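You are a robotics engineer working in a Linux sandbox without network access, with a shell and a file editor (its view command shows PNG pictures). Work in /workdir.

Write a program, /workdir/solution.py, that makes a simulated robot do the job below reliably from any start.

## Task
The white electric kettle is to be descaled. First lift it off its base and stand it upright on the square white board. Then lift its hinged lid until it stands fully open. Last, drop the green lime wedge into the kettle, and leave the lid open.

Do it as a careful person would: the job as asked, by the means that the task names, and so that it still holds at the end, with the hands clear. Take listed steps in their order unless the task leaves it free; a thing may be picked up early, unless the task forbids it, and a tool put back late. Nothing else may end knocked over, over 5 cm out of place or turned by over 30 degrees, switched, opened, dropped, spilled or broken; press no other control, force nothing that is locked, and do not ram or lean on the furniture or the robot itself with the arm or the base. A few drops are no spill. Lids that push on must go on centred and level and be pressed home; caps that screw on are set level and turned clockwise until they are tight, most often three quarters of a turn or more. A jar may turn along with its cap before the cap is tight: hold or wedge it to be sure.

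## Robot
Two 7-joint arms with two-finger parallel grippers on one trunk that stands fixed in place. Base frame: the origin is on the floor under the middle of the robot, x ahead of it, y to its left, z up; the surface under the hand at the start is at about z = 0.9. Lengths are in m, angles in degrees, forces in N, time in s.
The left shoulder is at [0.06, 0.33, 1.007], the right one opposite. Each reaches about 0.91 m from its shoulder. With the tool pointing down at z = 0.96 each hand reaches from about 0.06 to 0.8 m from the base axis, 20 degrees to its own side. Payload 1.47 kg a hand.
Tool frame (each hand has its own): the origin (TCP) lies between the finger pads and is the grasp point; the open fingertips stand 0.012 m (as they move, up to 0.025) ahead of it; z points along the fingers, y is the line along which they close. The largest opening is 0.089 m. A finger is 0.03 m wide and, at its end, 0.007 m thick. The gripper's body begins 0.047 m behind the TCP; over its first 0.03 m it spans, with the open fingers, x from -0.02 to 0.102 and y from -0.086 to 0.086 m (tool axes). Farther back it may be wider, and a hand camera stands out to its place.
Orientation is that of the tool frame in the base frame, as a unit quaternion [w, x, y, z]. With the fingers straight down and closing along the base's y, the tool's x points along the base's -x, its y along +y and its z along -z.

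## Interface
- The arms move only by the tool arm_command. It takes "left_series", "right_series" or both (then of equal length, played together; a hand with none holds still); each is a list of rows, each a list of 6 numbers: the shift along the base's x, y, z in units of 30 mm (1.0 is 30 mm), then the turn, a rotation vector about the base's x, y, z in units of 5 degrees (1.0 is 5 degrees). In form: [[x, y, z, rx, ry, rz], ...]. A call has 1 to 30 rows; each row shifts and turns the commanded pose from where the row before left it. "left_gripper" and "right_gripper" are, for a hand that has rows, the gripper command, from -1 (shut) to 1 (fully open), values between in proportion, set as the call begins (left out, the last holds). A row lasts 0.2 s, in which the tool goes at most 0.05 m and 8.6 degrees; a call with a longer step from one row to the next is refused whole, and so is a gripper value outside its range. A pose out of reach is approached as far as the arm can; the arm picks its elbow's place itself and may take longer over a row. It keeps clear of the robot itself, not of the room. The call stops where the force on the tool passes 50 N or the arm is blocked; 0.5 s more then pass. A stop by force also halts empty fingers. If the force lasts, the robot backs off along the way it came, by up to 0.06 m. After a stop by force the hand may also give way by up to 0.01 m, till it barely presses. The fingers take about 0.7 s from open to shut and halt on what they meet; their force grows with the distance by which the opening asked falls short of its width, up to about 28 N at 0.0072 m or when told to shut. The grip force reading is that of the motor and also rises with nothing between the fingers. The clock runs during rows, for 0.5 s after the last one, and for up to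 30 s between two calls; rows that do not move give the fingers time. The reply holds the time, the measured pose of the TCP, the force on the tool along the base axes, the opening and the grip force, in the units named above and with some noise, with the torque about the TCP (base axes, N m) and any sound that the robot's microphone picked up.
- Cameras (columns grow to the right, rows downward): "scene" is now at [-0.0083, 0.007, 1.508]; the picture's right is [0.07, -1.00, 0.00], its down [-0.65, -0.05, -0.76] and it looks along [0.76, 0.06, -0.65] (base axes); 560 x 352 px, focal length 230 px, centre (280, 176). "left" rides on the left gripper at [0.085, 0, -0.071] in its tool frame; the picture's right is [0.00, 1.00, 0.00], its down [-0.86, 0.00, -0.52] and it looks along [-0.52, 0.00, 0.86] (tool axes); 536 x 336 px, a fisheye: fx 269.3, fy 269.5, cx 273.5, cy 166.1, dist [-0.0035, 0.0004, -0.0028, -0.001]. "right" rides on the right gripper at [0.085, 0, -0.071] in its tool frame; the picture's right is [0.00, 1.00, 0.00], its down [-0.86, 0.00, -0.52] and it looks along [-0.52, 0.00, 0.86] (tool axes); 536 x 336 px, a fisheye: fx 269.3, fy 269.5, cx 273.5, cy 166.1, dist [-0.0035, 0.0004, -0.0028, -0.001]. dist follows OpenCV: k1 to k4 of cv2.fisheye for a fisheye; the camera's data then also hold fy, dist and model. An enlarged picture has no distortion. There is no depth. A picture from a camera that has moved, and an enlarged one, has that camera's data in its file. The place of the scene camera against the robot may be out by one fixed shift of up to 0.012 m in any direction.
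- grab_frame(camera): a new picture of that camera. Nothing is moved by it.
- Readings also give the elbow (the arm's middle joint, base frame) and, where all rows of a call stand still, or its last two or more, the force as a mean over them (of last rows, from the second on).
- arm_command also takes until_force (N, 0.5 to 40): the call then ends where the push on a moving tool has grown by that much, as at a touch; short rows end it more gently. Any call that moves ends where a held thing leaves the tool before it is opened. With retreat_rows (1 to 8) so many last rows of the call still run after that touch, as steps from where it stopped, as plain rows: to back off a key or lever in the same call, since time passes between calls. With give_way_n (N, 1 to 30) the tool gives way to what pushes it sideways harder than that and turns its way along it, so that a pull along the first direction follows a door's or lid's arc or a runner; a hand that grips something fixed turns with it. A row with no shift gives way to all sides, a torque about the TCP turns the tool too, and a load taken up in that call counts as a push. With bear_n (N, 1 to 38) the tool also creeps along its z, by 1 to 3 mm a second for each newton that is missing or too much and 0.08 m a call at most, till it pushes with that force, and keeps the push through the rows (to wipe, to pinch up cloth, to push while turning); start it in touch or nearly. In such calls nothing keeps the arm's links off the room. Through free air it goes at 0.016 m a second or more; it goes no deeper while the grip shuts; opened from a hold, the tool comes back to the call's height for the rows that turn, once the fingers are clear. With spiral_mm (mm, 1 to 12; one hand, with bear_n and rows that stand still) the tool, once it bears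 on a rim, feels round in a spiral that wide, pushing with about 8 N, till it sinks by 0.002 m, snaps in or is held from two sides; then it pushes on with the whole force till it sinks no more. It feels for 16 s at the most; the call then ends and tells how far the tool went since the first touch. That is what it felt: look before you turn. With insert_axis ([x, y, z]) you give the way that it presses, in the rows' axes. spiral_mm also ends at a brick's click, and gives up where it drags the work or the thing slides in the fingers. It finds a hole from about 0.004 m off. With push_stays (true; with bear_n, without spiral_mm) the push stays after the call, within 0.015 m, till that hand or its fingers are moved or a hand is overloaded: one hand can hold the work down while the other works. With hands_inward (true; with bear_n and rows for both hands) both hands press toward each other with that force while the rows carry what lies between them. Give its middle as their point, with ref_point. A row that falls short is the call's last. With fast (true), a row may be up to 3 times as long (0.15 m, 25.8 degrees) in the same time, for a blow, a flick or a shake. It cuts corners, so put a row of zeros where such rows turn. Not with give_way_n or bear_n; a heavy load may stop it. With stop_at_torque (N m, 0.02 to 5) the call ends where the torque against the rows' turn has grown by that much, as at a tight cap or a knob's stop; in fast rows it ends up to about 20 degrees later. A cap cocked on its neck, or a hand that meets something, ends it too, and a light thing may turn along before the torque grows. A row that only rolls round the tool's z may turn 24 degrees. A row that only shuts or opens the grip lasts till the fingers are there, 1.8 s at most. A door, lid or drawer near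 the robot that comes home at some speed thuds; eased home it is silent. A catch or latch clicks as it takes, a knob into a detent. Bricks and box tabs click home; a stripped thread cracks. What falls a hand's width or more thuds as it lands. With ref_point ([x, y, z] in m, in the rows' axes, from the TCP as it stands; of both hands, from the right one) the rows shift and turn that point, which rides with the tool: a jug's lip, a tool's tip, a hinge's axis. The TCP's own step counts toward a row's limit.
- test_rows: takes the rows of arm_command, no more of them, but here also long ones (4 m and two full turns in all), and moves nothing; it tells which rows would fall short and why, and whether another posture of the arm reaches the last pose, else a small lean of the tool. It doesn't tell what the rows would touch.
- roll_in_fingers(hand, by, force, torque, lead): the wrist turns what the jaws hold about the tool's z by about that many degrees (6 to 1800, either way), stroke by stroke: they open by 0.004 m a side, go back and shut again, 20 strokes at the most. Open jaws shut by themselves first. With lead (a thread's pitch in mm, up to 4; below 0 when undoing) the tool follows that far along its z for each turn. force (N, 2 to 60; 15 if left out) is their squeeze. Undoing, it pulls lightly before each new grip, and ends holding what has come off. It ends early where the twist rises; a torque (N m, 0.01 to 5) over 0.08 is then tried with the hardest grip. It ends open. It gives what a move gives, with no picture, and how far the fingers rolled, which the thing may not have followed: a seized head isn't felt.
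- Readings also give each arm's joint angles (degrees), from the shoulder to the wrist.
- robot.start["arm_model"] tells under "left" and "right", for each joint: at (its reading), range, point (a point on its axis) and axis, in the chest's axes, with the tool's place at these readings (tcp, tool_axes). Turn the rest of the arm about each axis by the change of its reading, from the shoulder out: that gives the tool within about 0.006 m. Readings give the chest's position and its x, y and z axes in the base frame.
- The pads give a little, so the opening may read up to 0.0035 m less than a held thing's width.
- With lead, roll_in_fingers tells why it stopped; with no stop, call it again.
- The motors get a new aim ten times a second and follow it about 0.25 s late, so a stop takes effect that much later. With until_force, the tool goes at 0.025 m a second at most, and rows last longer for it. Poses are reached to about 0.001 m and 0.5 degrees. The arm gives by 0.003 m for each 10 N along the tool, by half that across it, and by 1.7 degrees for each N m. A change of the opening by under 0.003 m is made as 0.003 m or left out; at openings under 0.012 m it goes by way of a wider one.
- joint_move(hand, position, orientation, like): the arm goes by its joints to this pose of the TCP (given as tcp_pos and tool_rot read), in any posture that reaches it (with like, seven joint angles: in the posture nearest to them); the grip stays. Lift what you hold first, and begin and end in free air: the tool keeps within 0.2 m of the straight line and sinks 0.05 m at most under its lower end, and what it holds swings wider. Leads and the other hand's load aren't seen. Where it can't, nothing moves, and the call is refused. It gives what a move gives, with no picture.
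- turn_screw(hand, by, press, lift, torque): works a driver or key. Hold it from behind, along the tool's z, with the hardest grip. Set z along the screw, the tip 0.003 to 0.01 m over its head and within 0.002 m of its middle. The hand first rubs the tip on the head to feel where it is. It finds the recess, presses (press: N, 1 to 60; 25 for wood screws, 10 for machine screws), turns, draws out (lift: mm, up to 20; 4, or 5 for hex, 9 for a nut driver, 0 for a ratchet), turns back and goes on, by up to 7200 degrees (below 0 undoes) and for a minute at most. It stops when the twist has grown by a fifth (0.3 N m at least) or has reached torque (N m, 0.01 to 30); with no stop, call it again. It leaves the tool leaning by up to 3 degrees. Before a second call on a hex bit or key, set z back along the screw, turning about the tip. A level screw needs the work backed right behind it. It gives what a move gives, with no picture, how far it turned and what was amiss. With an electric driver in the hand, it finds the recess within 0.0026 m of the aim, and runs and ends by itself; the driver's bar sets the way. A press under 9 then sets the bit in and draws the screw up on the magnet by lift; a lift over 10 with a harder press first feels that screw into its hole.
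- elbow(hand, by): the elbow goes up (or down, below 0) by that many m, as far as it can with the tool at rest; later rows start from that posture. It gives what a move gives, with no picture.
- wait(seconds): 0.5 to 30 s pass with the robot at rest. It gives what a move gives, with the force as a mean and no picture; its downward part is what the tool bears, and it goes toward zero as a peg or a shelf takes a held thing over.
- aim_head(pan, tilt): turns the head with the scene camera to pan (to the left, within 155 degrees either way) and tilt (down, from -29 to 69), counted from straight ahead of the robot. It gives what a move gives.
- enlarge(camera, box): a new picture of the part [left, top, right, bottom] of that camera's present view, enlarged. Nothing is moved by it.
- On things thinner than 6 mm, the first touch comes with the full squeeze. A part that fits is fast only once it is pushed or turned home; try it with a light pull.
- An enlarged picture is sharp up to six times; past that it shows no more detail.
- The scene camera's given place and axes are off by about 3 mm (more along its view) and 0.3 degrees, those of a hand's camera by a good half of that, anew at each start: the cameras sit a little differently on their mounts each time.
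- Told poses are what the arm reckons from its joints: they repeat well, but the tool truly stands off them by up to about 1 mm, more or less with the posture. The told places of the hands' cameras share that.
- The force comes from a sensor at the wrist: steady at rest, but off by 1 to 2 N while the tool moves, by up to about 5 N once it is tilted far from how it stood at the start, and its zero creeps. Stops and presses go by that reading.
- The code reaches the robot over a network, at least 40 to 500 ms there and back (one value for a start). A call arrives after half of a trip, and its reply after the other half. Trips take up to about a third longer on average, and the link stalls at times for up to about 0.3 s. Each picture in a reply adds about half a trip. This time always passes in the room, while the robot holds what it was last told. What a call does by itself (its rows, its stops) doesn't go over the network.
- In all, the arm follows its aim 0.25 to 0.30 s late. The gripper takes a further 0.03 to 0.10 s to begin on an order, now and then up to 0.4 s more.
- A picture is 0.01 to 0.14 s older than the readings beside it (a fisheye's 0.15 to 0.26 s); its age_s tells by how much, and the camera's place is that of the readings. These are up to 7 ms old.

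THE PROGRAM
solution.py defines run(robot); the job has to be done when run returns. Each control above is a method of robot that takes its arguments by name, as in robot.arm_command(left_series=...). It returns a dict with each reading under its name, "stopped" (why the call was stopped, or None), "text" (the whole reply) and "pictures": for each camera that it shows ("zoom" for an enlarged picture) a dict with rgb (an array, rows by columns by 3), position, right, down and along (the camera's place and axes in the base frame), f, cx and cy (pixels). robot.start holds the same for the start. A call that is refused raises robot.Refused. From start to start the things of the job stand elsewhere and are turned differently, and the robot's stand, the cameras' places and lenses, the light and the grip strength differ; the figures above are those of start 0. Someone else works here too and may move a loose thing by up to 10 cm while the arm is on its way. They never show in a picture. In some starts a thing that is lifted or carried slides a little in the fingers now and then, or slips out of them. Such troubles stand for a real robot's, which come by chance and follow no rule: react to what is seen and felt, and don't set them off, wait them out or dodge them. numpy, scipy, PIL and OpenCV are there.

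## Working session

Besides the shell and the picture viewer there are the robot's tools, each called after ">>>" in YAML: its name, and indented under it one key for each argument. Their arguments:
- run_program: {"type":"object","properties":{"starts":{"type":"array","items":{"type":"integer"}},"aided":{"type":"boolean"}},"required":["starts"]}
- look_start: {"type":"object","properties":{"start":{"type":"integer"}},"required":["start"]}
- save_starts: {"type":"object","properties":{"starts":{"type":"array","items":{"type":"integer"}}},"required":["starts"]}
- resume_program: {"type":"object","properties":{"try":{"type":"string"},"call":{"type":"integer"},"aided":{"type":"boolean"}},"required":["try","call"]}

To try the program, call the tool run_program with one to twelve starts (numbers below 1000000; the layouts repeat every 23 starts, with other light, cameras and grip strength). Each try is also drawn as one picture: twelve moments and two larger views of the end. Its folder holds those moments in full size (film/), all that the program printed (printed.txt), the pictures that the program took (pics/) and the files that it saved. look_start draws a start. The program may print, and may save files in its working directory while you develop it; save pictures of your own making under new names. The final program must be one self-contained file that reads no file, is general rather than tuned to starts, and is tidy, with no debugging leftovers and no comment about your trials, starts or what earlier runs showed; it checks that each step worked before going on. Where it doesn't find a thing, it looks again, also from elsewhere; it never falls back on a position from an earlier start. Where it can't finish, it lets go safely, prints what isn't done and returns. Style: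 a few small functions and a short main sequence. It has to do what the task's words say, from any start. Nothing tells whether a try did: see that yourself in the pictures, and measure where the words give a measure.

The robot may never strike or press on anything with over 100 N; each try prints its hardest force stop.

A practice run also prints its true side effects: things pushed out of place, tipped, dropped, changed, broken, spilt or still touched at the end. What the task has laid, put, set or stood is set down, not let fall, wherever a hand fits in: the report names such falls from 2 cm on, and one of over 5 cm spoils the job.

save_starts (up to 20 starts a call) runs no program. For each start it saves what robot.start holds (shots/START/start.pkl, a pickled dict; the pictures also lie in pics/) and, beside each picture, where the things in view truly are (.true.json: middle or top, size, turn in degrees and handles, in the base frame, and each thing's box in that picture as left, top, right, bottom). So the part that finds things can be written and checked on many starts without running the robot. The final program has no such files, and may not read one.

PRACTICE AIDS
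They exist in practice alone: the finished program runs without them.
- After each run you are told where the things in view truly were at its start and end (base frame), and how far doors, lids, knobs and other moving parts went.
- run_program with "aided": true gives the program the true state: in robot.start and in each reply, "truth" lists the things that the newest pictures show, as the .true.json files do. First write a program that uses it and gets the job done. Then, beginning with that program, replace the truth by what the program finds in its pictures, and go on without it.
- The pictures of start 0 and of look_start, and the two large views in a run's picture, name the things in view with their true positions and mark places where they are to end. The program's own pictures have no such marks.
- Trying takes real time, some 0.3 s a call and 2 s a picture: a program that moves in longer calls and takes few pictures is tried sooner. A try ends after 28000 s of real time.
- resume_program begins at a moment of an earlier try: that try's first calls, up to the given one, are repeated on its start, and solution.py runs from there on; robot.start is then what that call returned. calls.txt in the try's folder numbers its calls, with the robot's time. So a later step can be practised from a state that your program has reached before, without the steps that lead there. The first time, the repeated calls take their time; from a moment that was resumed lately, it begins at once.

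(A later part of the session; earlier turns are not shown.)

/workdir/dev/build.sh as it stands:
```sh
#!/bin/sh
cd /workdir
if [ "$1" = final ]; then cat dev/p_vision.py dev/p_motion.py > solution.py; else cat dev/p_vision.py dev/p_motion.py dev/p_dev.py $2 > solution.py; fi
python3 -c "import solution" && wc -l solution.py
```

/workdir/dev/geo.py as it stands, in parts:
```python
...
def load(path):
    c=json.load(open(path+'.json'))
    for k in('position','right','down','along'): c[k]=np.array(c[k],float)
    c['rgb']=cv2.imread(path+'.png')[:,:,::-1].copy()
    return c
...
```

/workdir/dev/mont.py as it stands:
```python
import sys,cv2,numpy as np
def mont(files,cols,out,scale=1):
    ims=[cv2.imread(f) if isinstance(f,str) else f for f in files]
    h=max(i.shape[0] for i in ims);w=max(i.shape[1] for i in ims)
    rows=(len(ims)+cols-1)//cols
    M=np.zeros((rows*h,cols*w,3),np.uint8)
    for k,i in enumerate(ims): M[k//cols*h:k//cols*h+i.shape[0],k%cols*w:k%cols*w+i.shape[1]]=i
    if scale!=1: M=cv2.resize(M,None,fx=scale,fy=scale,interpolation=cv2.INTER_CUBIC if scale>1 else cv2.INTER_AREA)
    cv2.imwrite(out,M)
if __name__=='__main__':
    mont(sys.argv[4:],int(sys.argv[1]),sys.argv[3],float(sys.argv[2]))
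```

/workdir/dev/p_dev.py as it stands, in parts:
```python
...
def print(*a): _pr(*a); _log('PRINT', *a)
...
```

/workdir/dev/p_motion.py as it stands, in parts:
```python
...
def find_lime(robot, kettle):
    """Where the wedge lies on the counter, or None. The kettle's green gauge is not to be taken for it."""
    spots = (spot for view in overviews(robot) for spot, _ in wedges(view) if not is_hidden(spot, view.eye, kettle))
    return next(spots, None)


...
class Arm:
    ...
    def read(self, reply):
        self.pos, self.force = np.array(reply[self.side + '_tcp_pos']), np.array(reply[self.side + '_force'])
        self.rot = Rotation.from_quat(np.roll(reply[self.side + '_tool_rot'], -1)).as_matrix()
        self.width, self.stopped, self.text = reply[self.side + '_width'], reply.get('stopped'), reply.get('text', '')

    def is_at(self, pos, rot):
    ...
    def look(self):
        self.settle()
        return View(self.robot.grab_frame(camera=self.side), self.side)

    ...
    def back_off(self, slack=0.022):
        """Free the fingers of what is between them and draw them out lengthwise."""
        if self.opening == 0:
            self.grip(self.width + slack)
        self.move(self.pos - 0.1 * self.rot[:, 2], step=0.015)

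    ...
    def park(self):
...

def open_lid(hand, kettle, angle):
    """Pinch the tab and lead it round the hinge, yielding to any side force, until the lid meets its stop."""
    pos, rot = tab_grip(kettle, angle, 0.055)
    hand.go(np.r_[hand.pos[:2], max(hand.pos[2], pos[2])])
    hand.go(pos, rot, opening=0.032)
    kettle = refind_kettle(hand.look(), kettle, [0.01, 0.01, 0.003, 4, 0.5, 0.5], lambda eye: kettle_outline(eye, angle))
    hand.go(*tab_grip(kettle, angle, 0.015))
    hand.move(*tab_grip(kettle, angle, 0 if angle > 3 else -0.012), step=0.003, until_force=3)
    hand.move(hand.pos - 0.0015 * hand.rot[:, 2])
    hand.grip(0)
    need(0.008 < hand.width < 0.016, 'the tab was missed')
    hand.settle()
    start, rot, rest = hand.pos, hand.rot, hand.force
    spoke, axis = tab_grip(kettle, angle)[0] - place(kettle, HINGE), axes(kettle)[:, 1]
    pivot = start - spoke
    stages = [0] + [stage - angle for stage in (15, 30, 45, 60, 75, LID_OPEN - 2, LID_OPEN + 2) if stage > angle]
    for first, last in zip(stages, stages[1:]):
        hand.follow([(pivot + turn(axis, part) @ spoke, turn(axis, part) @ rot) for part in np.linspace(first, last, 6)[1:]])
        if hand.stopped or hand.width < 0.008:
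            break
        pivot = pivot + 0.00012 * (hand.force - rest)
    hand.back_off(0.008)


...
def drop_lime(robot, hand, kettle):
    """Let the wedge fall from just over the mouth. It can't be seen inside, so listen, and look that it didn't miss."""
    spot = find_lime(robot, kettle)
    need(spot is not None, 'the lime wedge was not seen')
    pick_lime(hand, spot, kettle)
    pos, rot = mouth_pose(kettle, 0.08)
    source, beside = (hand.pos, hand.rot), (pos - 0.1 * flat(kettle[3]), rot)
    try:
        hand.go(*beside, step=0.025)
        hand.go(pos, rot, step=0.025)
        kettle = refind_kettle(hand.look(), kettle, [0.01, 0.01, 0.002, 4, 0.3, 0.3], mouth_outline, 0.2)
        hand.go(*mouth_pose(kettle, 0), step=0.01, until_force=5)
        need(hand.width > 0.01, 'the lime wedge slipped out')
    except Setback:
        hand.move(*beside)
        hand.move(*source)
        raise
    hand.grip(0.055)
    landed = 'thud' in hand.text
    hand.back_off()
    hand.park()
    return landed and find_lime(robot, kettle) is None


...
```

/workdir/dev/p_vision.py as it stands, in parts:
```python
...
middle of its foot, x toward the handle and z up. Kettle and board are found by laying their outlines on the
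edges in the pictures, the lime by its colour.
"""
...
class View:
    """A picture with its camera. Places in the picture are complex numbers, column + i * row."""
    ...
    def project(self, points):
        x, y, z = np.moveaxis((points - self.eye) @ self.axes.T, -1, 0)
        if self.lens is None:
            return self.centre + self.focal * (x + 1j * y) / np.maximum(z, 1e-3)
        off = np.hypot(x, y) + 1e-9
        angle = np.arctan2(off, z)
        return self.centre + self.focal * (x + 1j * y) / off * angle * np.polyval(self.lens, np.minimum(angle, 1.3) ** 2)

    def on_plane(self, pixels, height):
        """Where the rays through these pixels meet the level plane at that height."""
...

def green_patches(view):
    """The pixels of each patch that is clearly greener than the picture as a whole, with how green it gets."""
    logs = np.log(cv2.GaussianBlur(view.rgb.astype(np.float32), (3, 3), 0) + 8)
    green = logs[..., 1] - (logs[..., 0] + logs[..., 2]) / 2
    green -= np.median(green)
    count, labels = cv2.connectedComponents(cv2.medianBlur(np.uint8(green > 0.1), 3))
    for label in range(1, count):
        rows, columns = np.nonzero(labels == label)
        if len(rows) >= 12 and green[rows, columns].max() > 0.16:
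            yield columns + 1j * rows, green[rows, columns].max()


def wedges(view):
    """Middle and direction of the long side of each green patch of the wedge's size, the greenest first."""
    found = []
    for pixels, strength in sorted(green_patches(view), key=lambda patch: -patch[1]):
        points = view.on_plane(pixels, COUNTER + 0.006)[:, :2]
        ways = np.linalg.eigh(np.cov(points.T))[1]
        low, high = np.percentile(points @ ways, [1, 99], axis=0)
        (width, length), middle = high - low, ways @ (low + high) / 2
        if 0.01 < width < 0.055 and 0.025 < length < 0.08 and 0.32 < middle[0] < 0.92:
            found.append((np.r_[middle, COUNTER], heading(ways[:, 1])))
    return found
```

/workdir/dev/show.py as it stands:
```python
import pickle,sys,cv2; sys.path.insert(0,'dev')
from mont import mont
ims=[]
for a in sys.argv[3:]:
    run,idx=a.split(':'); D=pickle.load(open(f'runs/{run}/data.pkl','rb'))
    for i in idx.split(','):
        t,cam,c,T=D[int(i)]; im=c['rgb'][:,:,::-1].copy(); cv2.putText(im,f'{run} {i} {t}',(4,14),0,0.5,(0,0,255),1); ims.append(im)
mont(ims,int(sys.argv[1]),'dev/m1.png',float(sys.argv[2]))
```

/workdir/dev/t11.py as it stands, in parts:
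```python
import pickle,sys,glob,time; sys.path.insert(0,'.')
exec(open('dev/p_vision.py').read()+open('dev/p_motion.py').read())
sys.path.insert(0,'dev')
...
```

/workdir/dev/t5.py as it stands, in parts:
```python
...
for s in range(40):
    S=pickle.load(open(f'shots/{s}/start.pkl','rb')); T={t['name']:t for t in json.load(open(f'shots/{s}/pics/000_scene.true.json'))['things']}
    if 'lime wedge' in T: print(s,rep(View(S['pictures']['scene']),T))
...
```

```bash
cd /workdir; grep "heard\|TRUE lime\|PRINT\|find_lime\|drop_lime [TF]" runs/011_start12/log.txt | cut -c1-200 | head -8; echo; grep -B8 -A3 PRINT runs/011_start13/log.txt | cut -c1-230 | head -30; echo; grep "heard\|TRUE lime\|PRINT\|find_lime\|drop_lime [TF]\|pic.*pick\|wedge_near" runs/011_start22/log.txt | cut -c1-200 | head -24; grep -c heard runs/011_start*/log.txt
```

```text
   find_lime [0.3924 0.1793 0.9   ]  
   TRUE lime wedge [0.387, 0.171, 0.911] -> [0.424, 0.028, 1.171] 96.0 49
   drop_lime False  
   TRUE lime wedge [0.424, 0.028, 1.171] -> [0.428, -0.053, 0.927] 116.0 0
   find_lime None  
PRINT Setback: the lime wedge was not seen
   find_lime None  
PRINT Setback: the lime wedge was not seen

r 37.6 move<lift_kettle<move_kettle [ 0.7651 -0.391   1.058 ] F [-1.4  0.3  1. ] w 0.0476 0.3 q [-41  25  47  97 -80  35  77]  
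r 39.6 grip<lift_kettle<move_kettle [ 0.7651 -0.3913  1.0577] F [-2.1  1.5  0.1] w 0.0228 27.6 q [-41  25  47  97 -80  35  76]  
r 42.5 move<lift_kettle<move_kettle [ 0.7656 -0.391   1.0979] F [ -0.1   0.3 -11.1] w 0.0252 27.9 q [-41  23  48  94 -74  38  69]  
r 43.7 move<lift_kettle<move_kettle [ 0.7656 -0.391   1.098 ] F [  0.    0.1 -11.3] w 0.0248 28.0 q [-43  23  49  94 -73  36  71]  
r 49.7 move<carry<move_kettle [ 0.4293 -0.3749  1.0993] F [-0.4  0.4 -6.9] w 0.0228 27.3 q [-14 -58  12 162 -20  24  36]  
   TRUE electric kettle [0.804, -0.318, 1.017] -> [0.498, -0.354, 1.023] -168.0 22
  pic 6 left move_kettle
   fit [  0.4873  -0.2852   0.9724 240.4338   4.6825  -3.8936] 0.22 step [ 6.2 -5.4 15.1 -1.6  4.7 -3.9] err [-3.8 43.6 48.2 48.8 20.6 11.4]
PRINT Setback: the kettle is not where it was seen
l 52.2 settle<let_go [0.3003 0.3198 1.28  ] F [-0.9  0.3 -0.3] w 0.0888 0.1 q [-34 -44 -16 128  62 112 -92]  
r 53.3 settle<let_go [ 0.4295 -0.3752  1.0994] F [-0.3  0.7 -6.9] w 0.0228 27.7 q [-14 -58  12 162 -20  24  36]  
r 55.2 move<let_go [ 0.4294 -0.3743  1.0982] F [ 0.7  0.8 -6.7] w 0.0228 28.3 q [  7 -56  -6 160 -52  34  60] stopped in row 3 (right hand): the force on the tool changed by as much as was asked; the commanded pose now l 
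--
  pic 27 left <genexpr>
  pic 28 right <genexpr>
   find_lime None  
   drop_lime True  
  pic 29 scene find_kettle
  pic 30 zoom find_kettle
   board_near (array([ 0.428 , -0.0226,  0.912 , 89.8294,  0.    ,  0.    ]), 0.5095529219991439)  [(0.44, 274), (0.44, 274), (0.44, 274), (0.37, 25), (0.37, 17), (0.37, 16), (0.35, 198)]
   find_kettle (array([  0.4294,  -0.0299,   0.912 , 274.4276,   0.    ,   0.    ]), 83, True) [ 3.5  6.1  0.1 -0.2  0.2  0. ] 
PRINT Done.

   find_lime [0.5496 0.2806 0.9   ]  
  pic 14 left pick_lime
   wedge_near (array([0.5371, 0.2833, 0.9   ]), 117.21799593862924)  
  pic 15 left pick_lime
   wedge_near (array([0.5355, 0.2854, 0.9   ]), 115.26721120458573)  
   TRUE lime wedge [0.537, 0.284, 0.911] -> [0.458, 0.043, 1.177] -85.0 48
l 197.8 grip<drop_lime<g [ 0.4615 -0.0003  1.1313] F [0.7 0.8 0.5] w 0.0552 0.1 q [ 62 -14 -32 118  40  52 -76]  ['heard: thud']
   TRUE lime wedge [0.458, 0.043, 1.177] -> [0.486, -0.035, 0.927] -34.0 0
   find_lime [0.3422 0.372  0.9   ]  
   drop_lime False  
   find_lime [0.3428 0.3725 0.9   ]  
  pic 23 left pick_lime
   wedge_near (array([0.3651, 0.3955, 0.9   ]), 84.4338478640273)  
  pic 24 left pick_lime
PRINT Setback: the lime wedge is not where it was seen
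   find_lime [0.3395 0.3677 0.9   ]  
  pic 29 left pick_lime
   wedge_near (array([0.364 , 0.3936, 0.9   ]), 83.63941222407485)  
  pic 30 left pick_lime
PRINT Setback: the lime wedge is not where it was seen
   find_lime None  
PRINT Setback: the lime wedge was not seen
   find_lime [0.3407 0.3723 0.9   ]  
  pic 42 left pick_lime
runs/011_start10/log.txt:1
runs/011_start11/log.txt:1
runs/011_start12/log.txt:0
runs/011_start13/log.txt:1
runs/011_start14/log.txt:1
runs/011_start16/log.txt:1
runs/011_start21/log.txt:1
runs/011_start22/log.txt:1
runs/011_start5/log.txt:1
runs/011_start8/log.txt:1
```

```bash
cd /workdir && sed -n 22,75p runs/011_start13/log.txt | cut -c1-215; echo; grep -A5 "  pic.*drop_lime" runs/011_start12/log.txt | cut -c1-200 | head -8;  python3 dev/show.py 3 1.05 011_start13:6,7,8 011_start22:17,23,24
```

```text
  pic 5 right lift_kettle
   fit [  0.8144  -0.2938   0.9174 242.6491   1.5065  -0.5476] 0.4 step [-2.2  1.   0.2  0.6  0.1 -0.4] err [-1.1 -1.6 -1.3  0.1 -0.   0.4]
r 37.6 move<lift_kettle<move_kettle [ 0.7651 -0.391   1.058 ] F [-1.4  0.3  1. ] w 0.0476 0.3 q [-41  25  47  97 -80  35  77]  
r 39.6 grip<lift_kettle<move_kettle [ 0.7651 -0.3913  1.0577] F [-2.1  1.5  0.1] w 0.0228 27.6 q [-41  25  47  97 -80  35  76]  
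r 42.5 move<lift_kettle<move_kettle [ 0.7656 -0.391   1.0979] F [ -0.1   0.3 -11.1] w 0.0252 27.9 q [-41  23  48  94 -74  38  69]  
r 43.7 move<lift_kettle<move_kettle [ 0.7656 -0.391   1.098 ] F [  0.    0.1 -11.3] w 0.0248 28.0 q [-43  23  49  94 -73  36  71]  
r 49.7 move<carry<move_kettle [ 0.4293 -0.3749  1.0993] F [-0.4  0.4 -6.9] w 0.0228 27.3 q [-14 -58  12 162 -20  24  36]  
   TRUE electric kettle [0.804, -0.318, 1.017] -> [0.498, -0.354, 1.023] -168.0 22
  pic 6 left move_kettle
   fit [  0.4873  -0.2852   0.9724 240.4338   4.6825  -3.8936] 0.22 step [ 6.2 -5.4 15.1 -1.6  4.7 -3.9] err [-3.8 43.6 48.2 48.8 20.6 11.4]
PRINT Setback: the kettle is not where it was seen
l 52.2 settle<let_go [0.3003 0.3198 1.28  ] F [-0.9  0.3 -0.3] w 0.0888 0.1 q [-34 -44 -16 128  62 112 -92]  
r 53.3 settle<let_go [ 0.4295 -0.3752  1.0994] F [-0.3  0.7 -6.9] w 0.0228 27.7 q [-14 -58  12 162 -20  24  36]  
r 55.2 move<let_go [ 0.4294 -0.3743  1.0982] F [ 0.7  0.8 -6.7] w 0.0228 28.3 q [  7 -56  -6 160 -52  34  60] stopped in row 3 (right hand): the force on the tool changed by as much as was asked; the commanded pose 
r 57.0 grip<back_off<let_go [ 0.4296 -0.3751  1.0988] F [-2.5 -1.1 -1.3] w 0.0444 0.0 q [  7 -56  -6 159 -52  35  59]  
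r 59.8 move<back_off<let_go [ 0.3556 -0.3403  1.1557] F [0.2 0.2 0.1] w 0.0444 0.0 q [ 15 -72   4 156 -38  57  52]  
r 61.4 move<park [ 0.3501 -0.4795  1.2398] F [0.2 0.  0.1] w 0.0444 0.0 q [ 14 -70 -17 141 -44  59  31]  
r 63.1 swing<park [ 0.3502 -0.48    1.2396] F [0.2 0.1 0.2] w 0.0444 0.1 q [-17 -57 -11 133   3  60 -17]  
r 65.2 grip<park [ 0.3501 -0.4799  1.2395] F [0.3 0.2 0.3] w 0.0888 0.1 q [-17 -57 -11 133   3  60 -17]  
   TRUE electric kettle [0.498, -0.354, 1.023] -> [0.458, -0.359, 0.999] -148.0 0
  pic 7 scene find_kettle
  pic 8 zoom find_kettle
   board_near (array([ 0.434 , -0.2894,  0.912 , -0.4361,  0.    ,  0.    ]), 0.20754911905219486)  [(0.45, 212), (0.45, 212), (0.44, 213), (0.44, 213), (0.29, 355), (0.28, 327), (0.28, 123)]
   find_kettle (array([  0.4783,  -0.3372,   0.9086, 212.4584,   0.198 ,  -0.2351]), 0, False) [-1.4  8.3  8.5  0.3  0.1 -0.3] 
  pic 9 scene find_board
   find_board [ 0.4412 -0.0222  0.912  -0.0699  0.      0.    ]  
r 78.1 move<lift_kettle<move_kettle [ 0.2914 -0.2839  1.1788] F [-0.1  0.1 -0.2] w 0.0888 0.0 q [-28 -91  32 146  10  72  25]  
  pic 10 right lift_kettle
   fit [  0.4777  -0.3461   0.9008 212.2761   0.0113   0.2845] 0.57 step [-0.6 -8.9 -7.8 -0.2 -0.2  0.5] err [-2.1 -0.6  0.8  0.1 -0.1  0.2]
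r 80.7 move<lift_kettle<move_kettle [ 0.3355 -0.319   1.1124] F [-0.1  0.4 -0.3] w 0.048 0.0 q [-36 -87  46 151  10  66  41]  
  pic 11 right lift_kettle
   fit [  0.4784  -0.3466   0.8992 212.0408  -0.0391   0.4105] 0.52 step [ 0.7 -0.5 -1.6 -0.2 -0.1  0.1] err [-1.4 -1.2 -0.8 -0.1 -0.1  0.4]
r 83.4 move<lift_kettle<move_kettle [ 0.3623 -0.3598  1.0761] F [-0.1  0.6  0. ] w 0.0476 0.1 q [-39 -83  49 158  13  54  40]  
  pic 12 right lift_kettle
   fit [  0.4778  -0.346    0.8991 212.1973  -0.1091   0.2546] 0.47 step [-0.6  0.6 -0.1  0.2 -0.1 -0.2] err [-2.  -0.6 -0.9  0.  -0.2  0.2]
r 88.1 move<lift_kettle<move_kettle [ 0.3875 -0.3997  1.0438] F [-0.2  0.4 -0.1] w 0.0476 0.0 q [-44 -76  52 163  14  41  40] stopped in row 7 (right hand): the force on the tool changed by as much as was asked; the
r 90.1 grip<lift_kettle<move_kettle [ 0.3875 -0.3996  1.0438] F [-0.3  0.6 -0.1] w 0.0228 28.0 q [-44 -76  52 162  14  41  40]  
r 92.9 move<lift_kettle<move_kettle [ 0.3874 -0.3995  1.0844] F [ -0.1   0.2 -11.5] w 0.0232 28.2 q [-46 -76  46 158  12  45  37]  
r 93.7 move<lift_kettle<move_kettle [ 0.3874 -0.3988  1.0842] F [ -0.2   0.2 -11.4] w 0.0232 28.0 q [-46 -76  46 158  12  45  38]  
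r 94.7 move<carry<move_kettle [ 0.3874 -0.3843  1.0842] F [ -0.4   0.3 -11.3] w 0.0232 28.2 q [-45 -77  48 156  12  47  39]  
   TRUE electric kettle [0.458, -0.359, 0.999] -> [0.459, -0.344, 1.043] -148.0 2
  pic 13 left move_kettle
   fit [  0.4873  -0.3311   0.9453 213.2827   2.5582   0.5191] 0.41 step [8.9 0.6 6.1 1.2 2.6 0.5] err [ 4.3 -3.1  0.4  0.6  0.6  0.8]
   board_near (array([ 0.4306, -0.0329,  0.912 , -0.0823,  0.    ,  0.    ]), 0.830928566770201)  
r 98.0 move<carry<move_kettle [ 0.3925 -0.3822  1.0778] F [  0.    0.4 -11.3] w 0.0232 27.9 q [-46 -75  50 156  12  47  39]  
r 102.0 move<carry<move_kettle [ 0.4301 -0.1414  1.0745] F [ -0.3   0.6 -11.1] w 0.0232 27.0 q [ -8 -54  43 159  20  16  11]  
   TRUE electric kettle [0.459, -0.344, 1.043] -> [0.428, -0.061, 1.028] -85.0 1
  pic 14 left move_kettle
   fit [  0.4263  -0.0409   0.9296 -85.221   -0.6033  -1.0265] 0.48 step [-4.3 -8.  -0.4 -0.2 -0.6 -1. ] err [ 2.4 -4.8  0.7 -0.4 -0.4  0. ]
   board_near (array([ 0.4306, -0.032 ,  0.912 ,  0.0157,  0.    ,  0.    ]), 0.5668677800467397)  
r 106.1 move<move_kettle [ 0.4301 -0.1411  1.0559] F [-0.6  0.8 -6.2] w 0.0232 27.7 q [ -7 -52  44 161  21  12  12] stopped in row 10 (right hand): the force on the tool changed by as much as was asked; the commande
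r 107.2 settle<move_kettle [ 0.4301 -0.1409  1.056 ] F [-0.7  1.  -7.1] w 0.0232 27.5 q [ -7 -52  44 161  21  12  12]  
r 108.0 move<move_kettle [ 0.4302 -0.1412  1.0558] F [-1.4 -0.4 -3.4] w 0.0232 27.7 q [ -7 -52  44 161  21  12  12]  
r 109.0 settle<move_kettle [ 0.43   -0.1408  1.0559] F [-1.5 -1.2 -1.1] w 0.0228 27.5 q [ -7 -52  44 161  21  12  12]  

  pic 16 left drop_lime
   fit [  0.4292  -0.0375   0.9066 276.3785  -0.1622   0.1393] 0.45 step [-1.  -8.1 -5.4 -0.1 -0.2  0.1] err [ 1.7 -2.5 -5.3  0.1  0.1 -0. ]
l 171.5 move<drop_lime<g [ 0.4269 -0.021   1.1286] F [-1.  -0.2 -0.2] w 0.0156 21.1 q [ 71 -21 -33 124  34  43 -66]  
l 173.5 grip<drop_lime<g [ 0.4265 -0.0213  1.1283] F [-0.9  0.   0.3] w 0.0543 0.0 q [ 71 -21 -33 124  34  43 -66]  
l 175.6 move<back_off<drop_lime [0.4175 0.0526 1.196 ] F [-0.5 -0.5  0.5] w 0.0543 0.1 q [ 64 -30 -32 120  25  57 -61]  
l 177.8 move<park<drop_lime [0.3002 0.3191 1.2794] F [-0.3 -1.4  0.5] w 0.0543 0.0 q [ 50 -58 -37 109  11  98 -58]  
```

View /workdir/dev/m1.png

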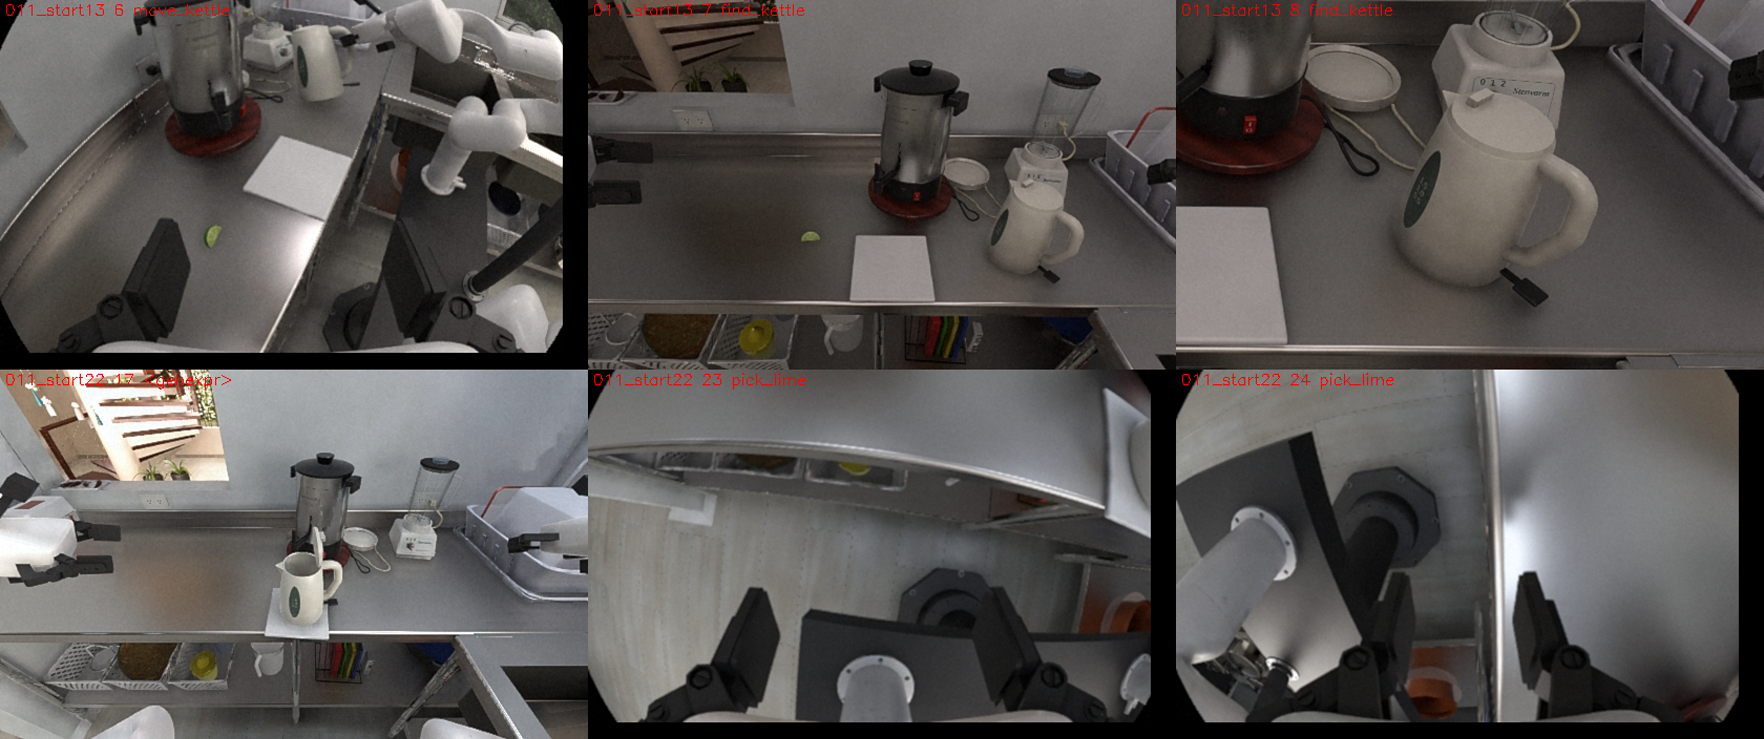

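```bash
cd /workdir && grep "TRUE pine" runs/011_*/log.txt | head -3; grep -h "TRUE lime" runs/011_*/log.txt | awk '{print $4,$5,$6,$7,$8,$9,$10}' | grep "0.911\] ->" | tr '\n' ';'; cat > dev/limestats.py <<'E'
import pickle,glob,json,sys,numpy as np,cv2
exec(open('dev/p_vision.py').read()+open('dev/p_motion.py').read())
View.find_edges=lambda s:None
def items():
    for f in sorted(glob.glob('runs/01*/data.pkl')):
        for i,(t,cam,c,T) in enumerate(pickle.load(open(f,'rb'))):
            if cam!='zoom' and t not in('drop_lime','lift_kettle','open_lid') and 'lime wedge' in T: yield f[5:-9]+':%d'%i,cam,c,np.array(T['lime wedge']['centre'])
    for s in range(40):
        S=pickle.load(open(f'shots/{s}/start.pkl','rb'))
        T=json.load(open(glob.glob(f'shots/{s}/pics/*scene*.true.json')[0])); T=T if isinstance(T,list) else T['things']
        L=[t for t in T if t['name']=='lime wedge']
        if L:
            for cam,c in S['pictures'].items(): yield 'shot%d'%s,cam,c,np.array(L[0]['centre'])
rows=[]
for name,cam,c,L in items():
    v=View({'pictures':{cam:c}},cam)
    logs=np.log(cv2.GaussianBlur(v.rgb.astype(np.float32),(3,3),0)+8)
    gr=logs[...,1]-logs[...,0]; gb=logs[...,1]-logs[...,2]
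    gr-=np.median(gr); gb-=np.median(gb)
    for px,st in green_patches(v):
        p=v.on_plane(px,0.906)[:,:2]; m=p.mean(0)
        if not(0.3<m[0]<0.95 and abs(m[1])<0.9): continue
        ways=np.linalg.eigh(np.cov(p.T))[1]; lo,hi=np.percentile(p@ways,[1,99],axis=0); w,l=hi-lo
        if not(0.01<w<0.055 and 0.025<l<0.08): continue
        r,cc=px.imag.astype(int),px.real.astype(int)
        rows.append((name,cam,np.linalg.norm(m-L[:2])<0.04 and L[2]<0.92,m[0],m[1],gr[r,cc].mean(),np.percentile(gr[r,cc],90),gb[r,cc].mean(),st))
pickle.dump(rows,open('dev/limerows.pkl','wb'))
import matplotlib; matplotlib.use('Agg'); import matplotlib.pyplot as P
f,a=P.subplots(1,2,figsize=(12,5))
for ok,col in((1,'g'),(0,'r')):
    for cam,mk in(('scene','o'),('left','x'),('right','+')):
        R=np.array([r[3:] for r in rows if r[2]==ok and r[1]==cam]).reshape(-1,6)
        a[0].plot(R[:,4],R[:,2],mk,c=col,ms=4); a[1].plot(R[:,1],R[:,0],mk,c=col,ms=4)
a[0].set_xlabel('g-b');a[0].set_ylabel('g-r');a[0].grid();P.savefig('dev/m1.png',dpi=90)
E
python3 dev/limestats.py
```

```text
[0.686, 0.272, 0.911] -> [0.419, -0.007, 1.176];[0.49, 0.423, 0.911] -> [0.414, 0.028, 1.174];[0.387, 0.171, 0.911] -> [0.424, 0.028, 1.171];[0.527, 0.188, 0.911] -> [0.425, 0.034, 1.178];[0.515, 0.165, 0.911] -> [0.414, 0.03, 1.175];[0.675, 0.14, 0.911] -> [0.414, -0.017, 1.177];[0.544, 0.136, 0.911] -> [0.389, -0.054, 1.176];[0.537, 0.284, 0.911] -> [0.458, 0.043, 1.177];[0.403, 0.369, 0.911] -> [0.417, 0.04, 1.174];[0.527, 0.187, 0.911] -> [0.474, 0.032, 1.177];Traceback (most recent call last):
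  File "/workdir/dev/limestats.py", line 28, in <module>
    import matplotlib; matplotlib.use('Agg'); import matplotlib.pyplot as P
    ^^^^^^^^^^^^^^^^^
ModuleNotFoundError: No module named 'matplotlib'
```

View /workdir/dev/m1.png

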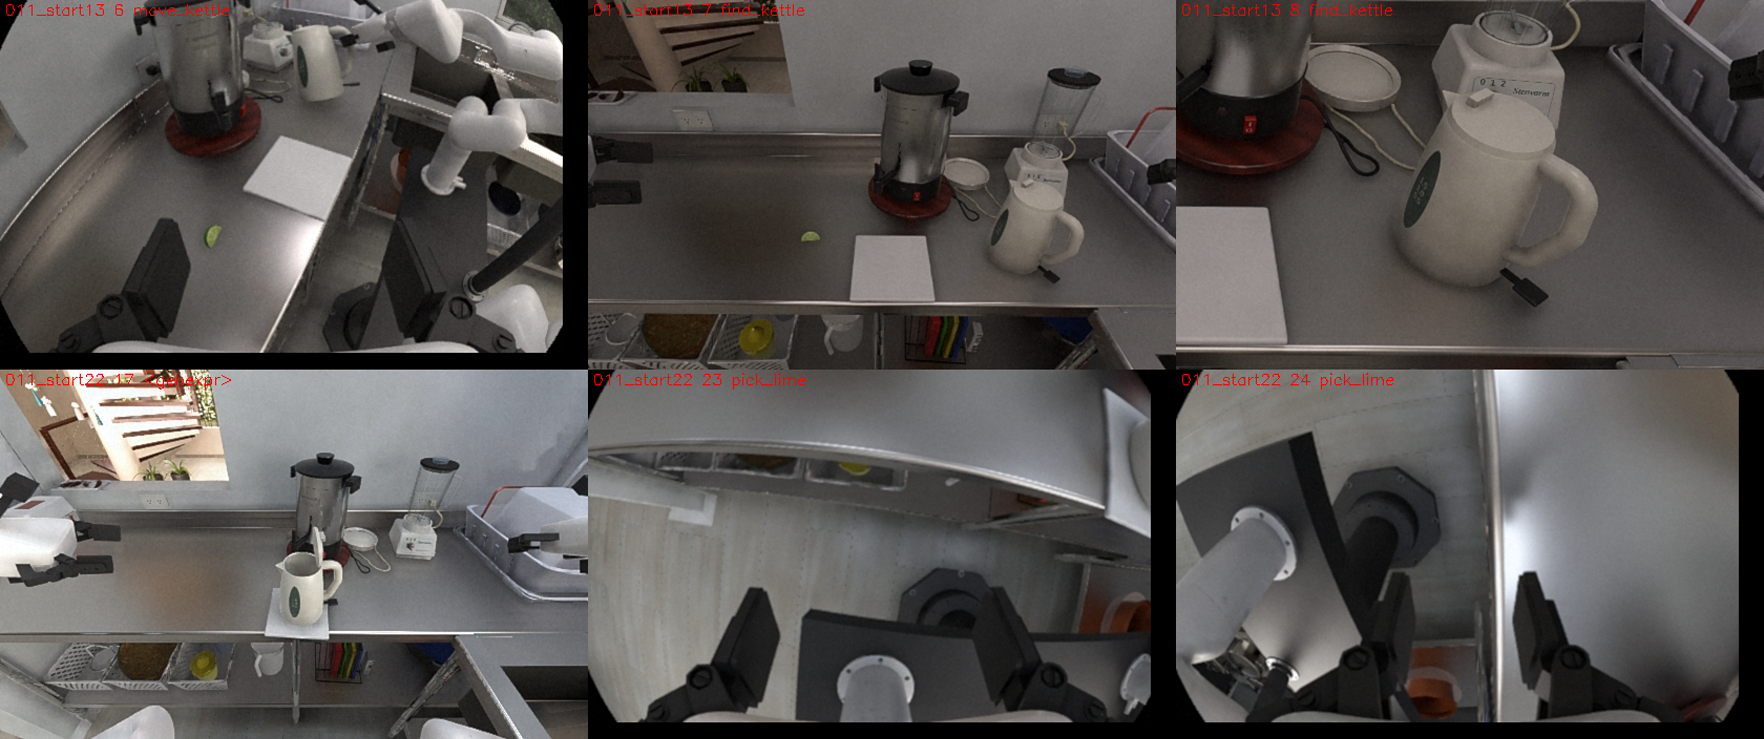

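```bash
cd /workdir && sed -i '/matplotlib/,$d' dev/limestats.py && python3 - <<'E'
import pickle,numpy as np
np.set_printoptions(precision=2,suppress=True,linewidth=200)
rows=pickle.load(open('dev/limerows.pkl','rb'))
for cam in('scene','left','right'):
    R=np.array([r[3:] for r in rows if r[2] and r[1]==cam]).reshape(-1,6)
    if len(R): print(cam,'true',len(R),'\n',np.percentile(R[:,2:],[0,5,50,95,100],axis=0).T)
for r in [r for r in rows if not r[2]][::2]: print(r[0],r[1],np.array(r[3:]))
E
```

```text
scene true 107 
 [[0.04 0.05 0.2  0.28 0.29]
 [0.07 0.08 0.39 0.5  0.52]
 [0.24 0.27 0.43 0.57 0.59]
 [0.19 0.23 0.66 0.76 0.77]]
left true 89 
 [[0.07 0.09 0.25 0.32 0.34]
 [0.1  0.12 0.47 0.53 0.54]
 [0.33 0.35 0.51 0.58 0.59]
 [0.29 0.33 0.73 0.83 0.87]]
right true 30 
 [[0.05 0.05 0.19 0.3  0.31]
 [0.08 0.09 0.36 0.48 0.52]
 [0.28 0.31 0.39 0.52 0.53]
 [0.26 0.27 0.58 0.77 0.79]]
010_start20:41 left [ 0.4  -0.1   0.16  0.18  0.08  0.16]
011_start22:18 scene [ 0.34  0.37 -0.19 -0.11  0.45  0.18]
011_start22:22 scene [ 0.34  0.37 -0.19 -0.1   0.44  0.16]
011_start22:25 scene [ 0.32  0.48 -0.2  -0.16  0.45  0.16]
011_start22:29 left [ 0.36  0.39 -0.06 -0.01  0.7   0.62]
011_start22:42 left [ 0.36  0.39 -0.05 -0.01  0.7   0.65]
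011_start22:48 left [ 0.37  0.4  -0.06 -0.02  0.69  0.64]
011_start22:53 left [ 0.36  0.43 -0.06 -0.01  0.74  0.65]
011_start22:59 left [ 0.36  0.39 -0.05 -0.01  0.71  0.64]
shot1 right [ 0.31 -0.22  0.01  0.2   0.43  0.41]
shot2 right [ 0.3  -0.41  0.06  0.28  0.61  0.62]
shot3 left [ 0.36  0.22 -0.03  0.01  0.59  0.58]
shot4 right [ 0.31 -0.22  0.03  0.32  0.54  0.56]
shot5 right [ 0.3  -0.23  0.03  0.25  0.44  0.43]
shot8 left [ 0.36  0.22 -0.05 -0.01  0.63  0.61]
shot10 right [ 0.31  0.04 -0.02  0.01  0.49  0.49]
shot14 right [ 0.3  -0.24  0.04  0.3   0.47  0.49]
shot16 right [ 0.3   0.07 -0.04 -0.    0.6   0.56]
shot19 right [ 0.3  -0.27  0.01  0.24  0.53  0.48]
shot21 right [0.83 0.02 0.05 0.06 0.23 0.18]
shot22 left [ 0.35  0.24 -0.04 -0.    0.64  0.61]
shot24 right [ 0.31 -0.22  0.04  0.25  0.41  0.41]
shot25 right [ 0.31 -0.22  0.05  0.3   0.49  0.49]
shot26 right [ 0.34 -0.4   0.04  0.24  0.59  0.56]
shot26 left [ 0.36 -0.07  0.02  0.23  0.55  0.51]
shot27 right [ 0.3   0.1  -0.02  0.01  0.71  0.66]
shot29 right [ 0.3  -0.23  0.01  0.19  0.42  0.44]
shot31 right [ 0.34 -0.22  0.07  0.39  0.61  0.59]
shot31 left [ 0.36 -0.08  0.04  0.3   0.56  0.54]
shot32 right [ 0.31 -0.21 -0.02  0.14  0.4   0.31]
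shot33 right [ 0.3  -0.25  0.06  0.34  0.53  0.57]
shot35 right [ 0.3   0.11 -0.04 -0.01  0.57  0.53]
shot36 right [ 0.31  0.1  -0.04 -0.    0.68  0.65]
shot39 right [ 0.31  0.03 -0.01  0.02  0.42  0.41]
```

```bash
cd /workdir && cat > dev/topview.py <<'E'
import pickle,sys,numpy as np,cv2
exec(open('dev/p_vision.py').read()+open('dev/p_motion.py').read())
ims=[]
for a in sys.argv[1:]:
    run,i,z=a.split(':'); D=pickle.load(open(f'runs/{run}/data.pkl','rb')); v=View({'pictures':{'z':D[int(i)][2]}},'z')
    X,Y=np.meshgrid(np.arange(0.95,0.3,-0.001),np.arange(0.1,-0.6,-0.001),indexing='ij')
    p=v.project(np.stack([X,Y,np.full(X.shape,float(z))],-1))
    im=cv2.remap(v.rgb[:,:,::-1],np.float32(p.real),np.float32(p.imag),cv2.INTER_LINEAR)
    im=np.uint8(255*(im/255.)**0.7)
    for x in np.arange(0.4,0.95,0.1): r=int(round((0.95-x)*1000)); cv2.line(im,(0,r),(700,r),(0,255,255),1); cv2.putText(im,'%.1f'%x,(2,r-2),0,0.45,(0,255,255),1)
    for y in np.arange(-0.5,0.1,0.1): c=int(round((0.1-y)*1000)); cv2.line(im,(c,0),(c,650),(0,255,255),1); cv2.putText(im,'%.1f'%y,(c+2,12),0,0.45,(0,255,255),1)
    ims.append(im)
cv2.imwrite('dev/m1.png',np.hstack(ims))
E
grep "  pic" runs/011_start13/log.txt | sed -n 8,24p | tr '\n' ';'; python3 dev/topview.py 011_start13:8:0.91 011_start13:3:0.91
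```

```text
  pic 7 scene find_kettle;  pic 8 zoom find_kettle;  pic 9 scene find_board;  pic 10 right lift_kettle;  pic 11 right lift_kettle;  pic 12 right lift_kettle;  pic 13 left move_kettle;  pic 14 left move_kettle;  pic 15 scene find_kettle;  pic 16 zoom find_kettle;  pic 17 right open_lid;  pic 18 scene find_kettle;  pic 19 zoom find_kettle;  pic 20 scene <genexpr>;  pic 21 left pick_lime;  pic 22 left pick_lime;  pic 23 left drop_lime;
```

View /workdir/dev/m1.png

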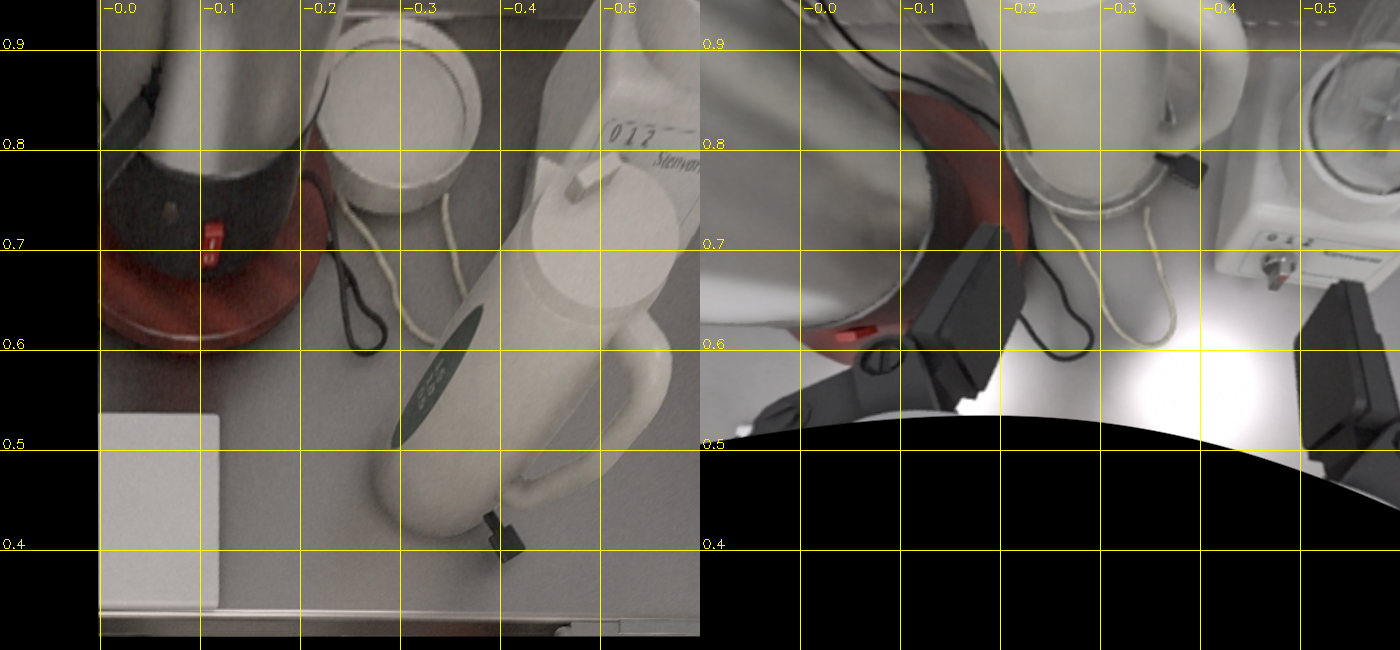

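```bash
cd /workdir && python3 - <<'E'
v=open('dev/p_vision.py').read()
old=v[v.index('def green_patches'):v.index('def wedges')]
v=v.replace(old,'''def green_patches(view):
    """The pixels of each patch that is clearly greener than the picture as a whole and not yellow, the greenest first."""
    logs = np.log(cv2.GaussianBlur(view.rgb.astype(np.float32), (3, 3), 0) + 8)
    over_red, over_blue = (excess - np.median(excess) for excess in (logs[..., 1] - logs[..., 0], logs[..., 1] - logs[..., 2]))
    green = (over_red + over_blue) / 2
    count, labels = cv2.connectedComponents(cv2.medianBlur(np.uint8(green > 0.1), 3))
    patches = sorted((np.nonzero(labels == label) for label in range(1, count)), key=lambda patch: -green[patch].max())
    return [patch[1] + 1j * patch[0] for patch in patches
            if len(patch[0]) >= 12 and green[patch].max() > 0.16 and over_red[patch].mean() > 0]


''')
v=v.replace('''"""Middle and direction of the long side of each green patch of the wedge's size, the greenest first."""''','''"""Middle and direction of the long side of each green patch of the wedge's size."""''')
v=v.replace("    for pixels, strength in sorted(green_patches(view), key=lambda patch: -patch[1]):\n","    for pixels in green_patches(view):\n")
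open('dev/p_vision.py','w').write(v)
p=open('dev/p_motion.py').read()
p=p.replace('''        self.width, self.stopped, self.text = reply[self.side + '_width'], reply.get('stopped'), reply.get('text', '')
''','''        self.width, self.stopped = reply[self.side + '_width'], reply.get('stopped')
''')
p=p.replace('''    landed = 'thud' in hand.text
    hand.back_off()
    hand.park()
    return landed and find_lime(robot, kettle) is None
''','''    view = hand.look()
    stuck = any(np.linalg.norm(view.on_plane(pixels, hand.pos[2]).mean(0) - hand.pos) < 0.05 for pixels in green_patches(view))
    hand.back_off()
    hand.park()
    return not stuck and find_lime(robot, kettle) is None
''')
p=p.replace('''It can't be seen inside, so listen, and look that it didn't miss.''','''It is hidden once inside, so see that it is nowhere else.''')
open('dev/p_motion.py','w').write(p)
E
dev/build.sh dev
```

```text
651 solution.py
```

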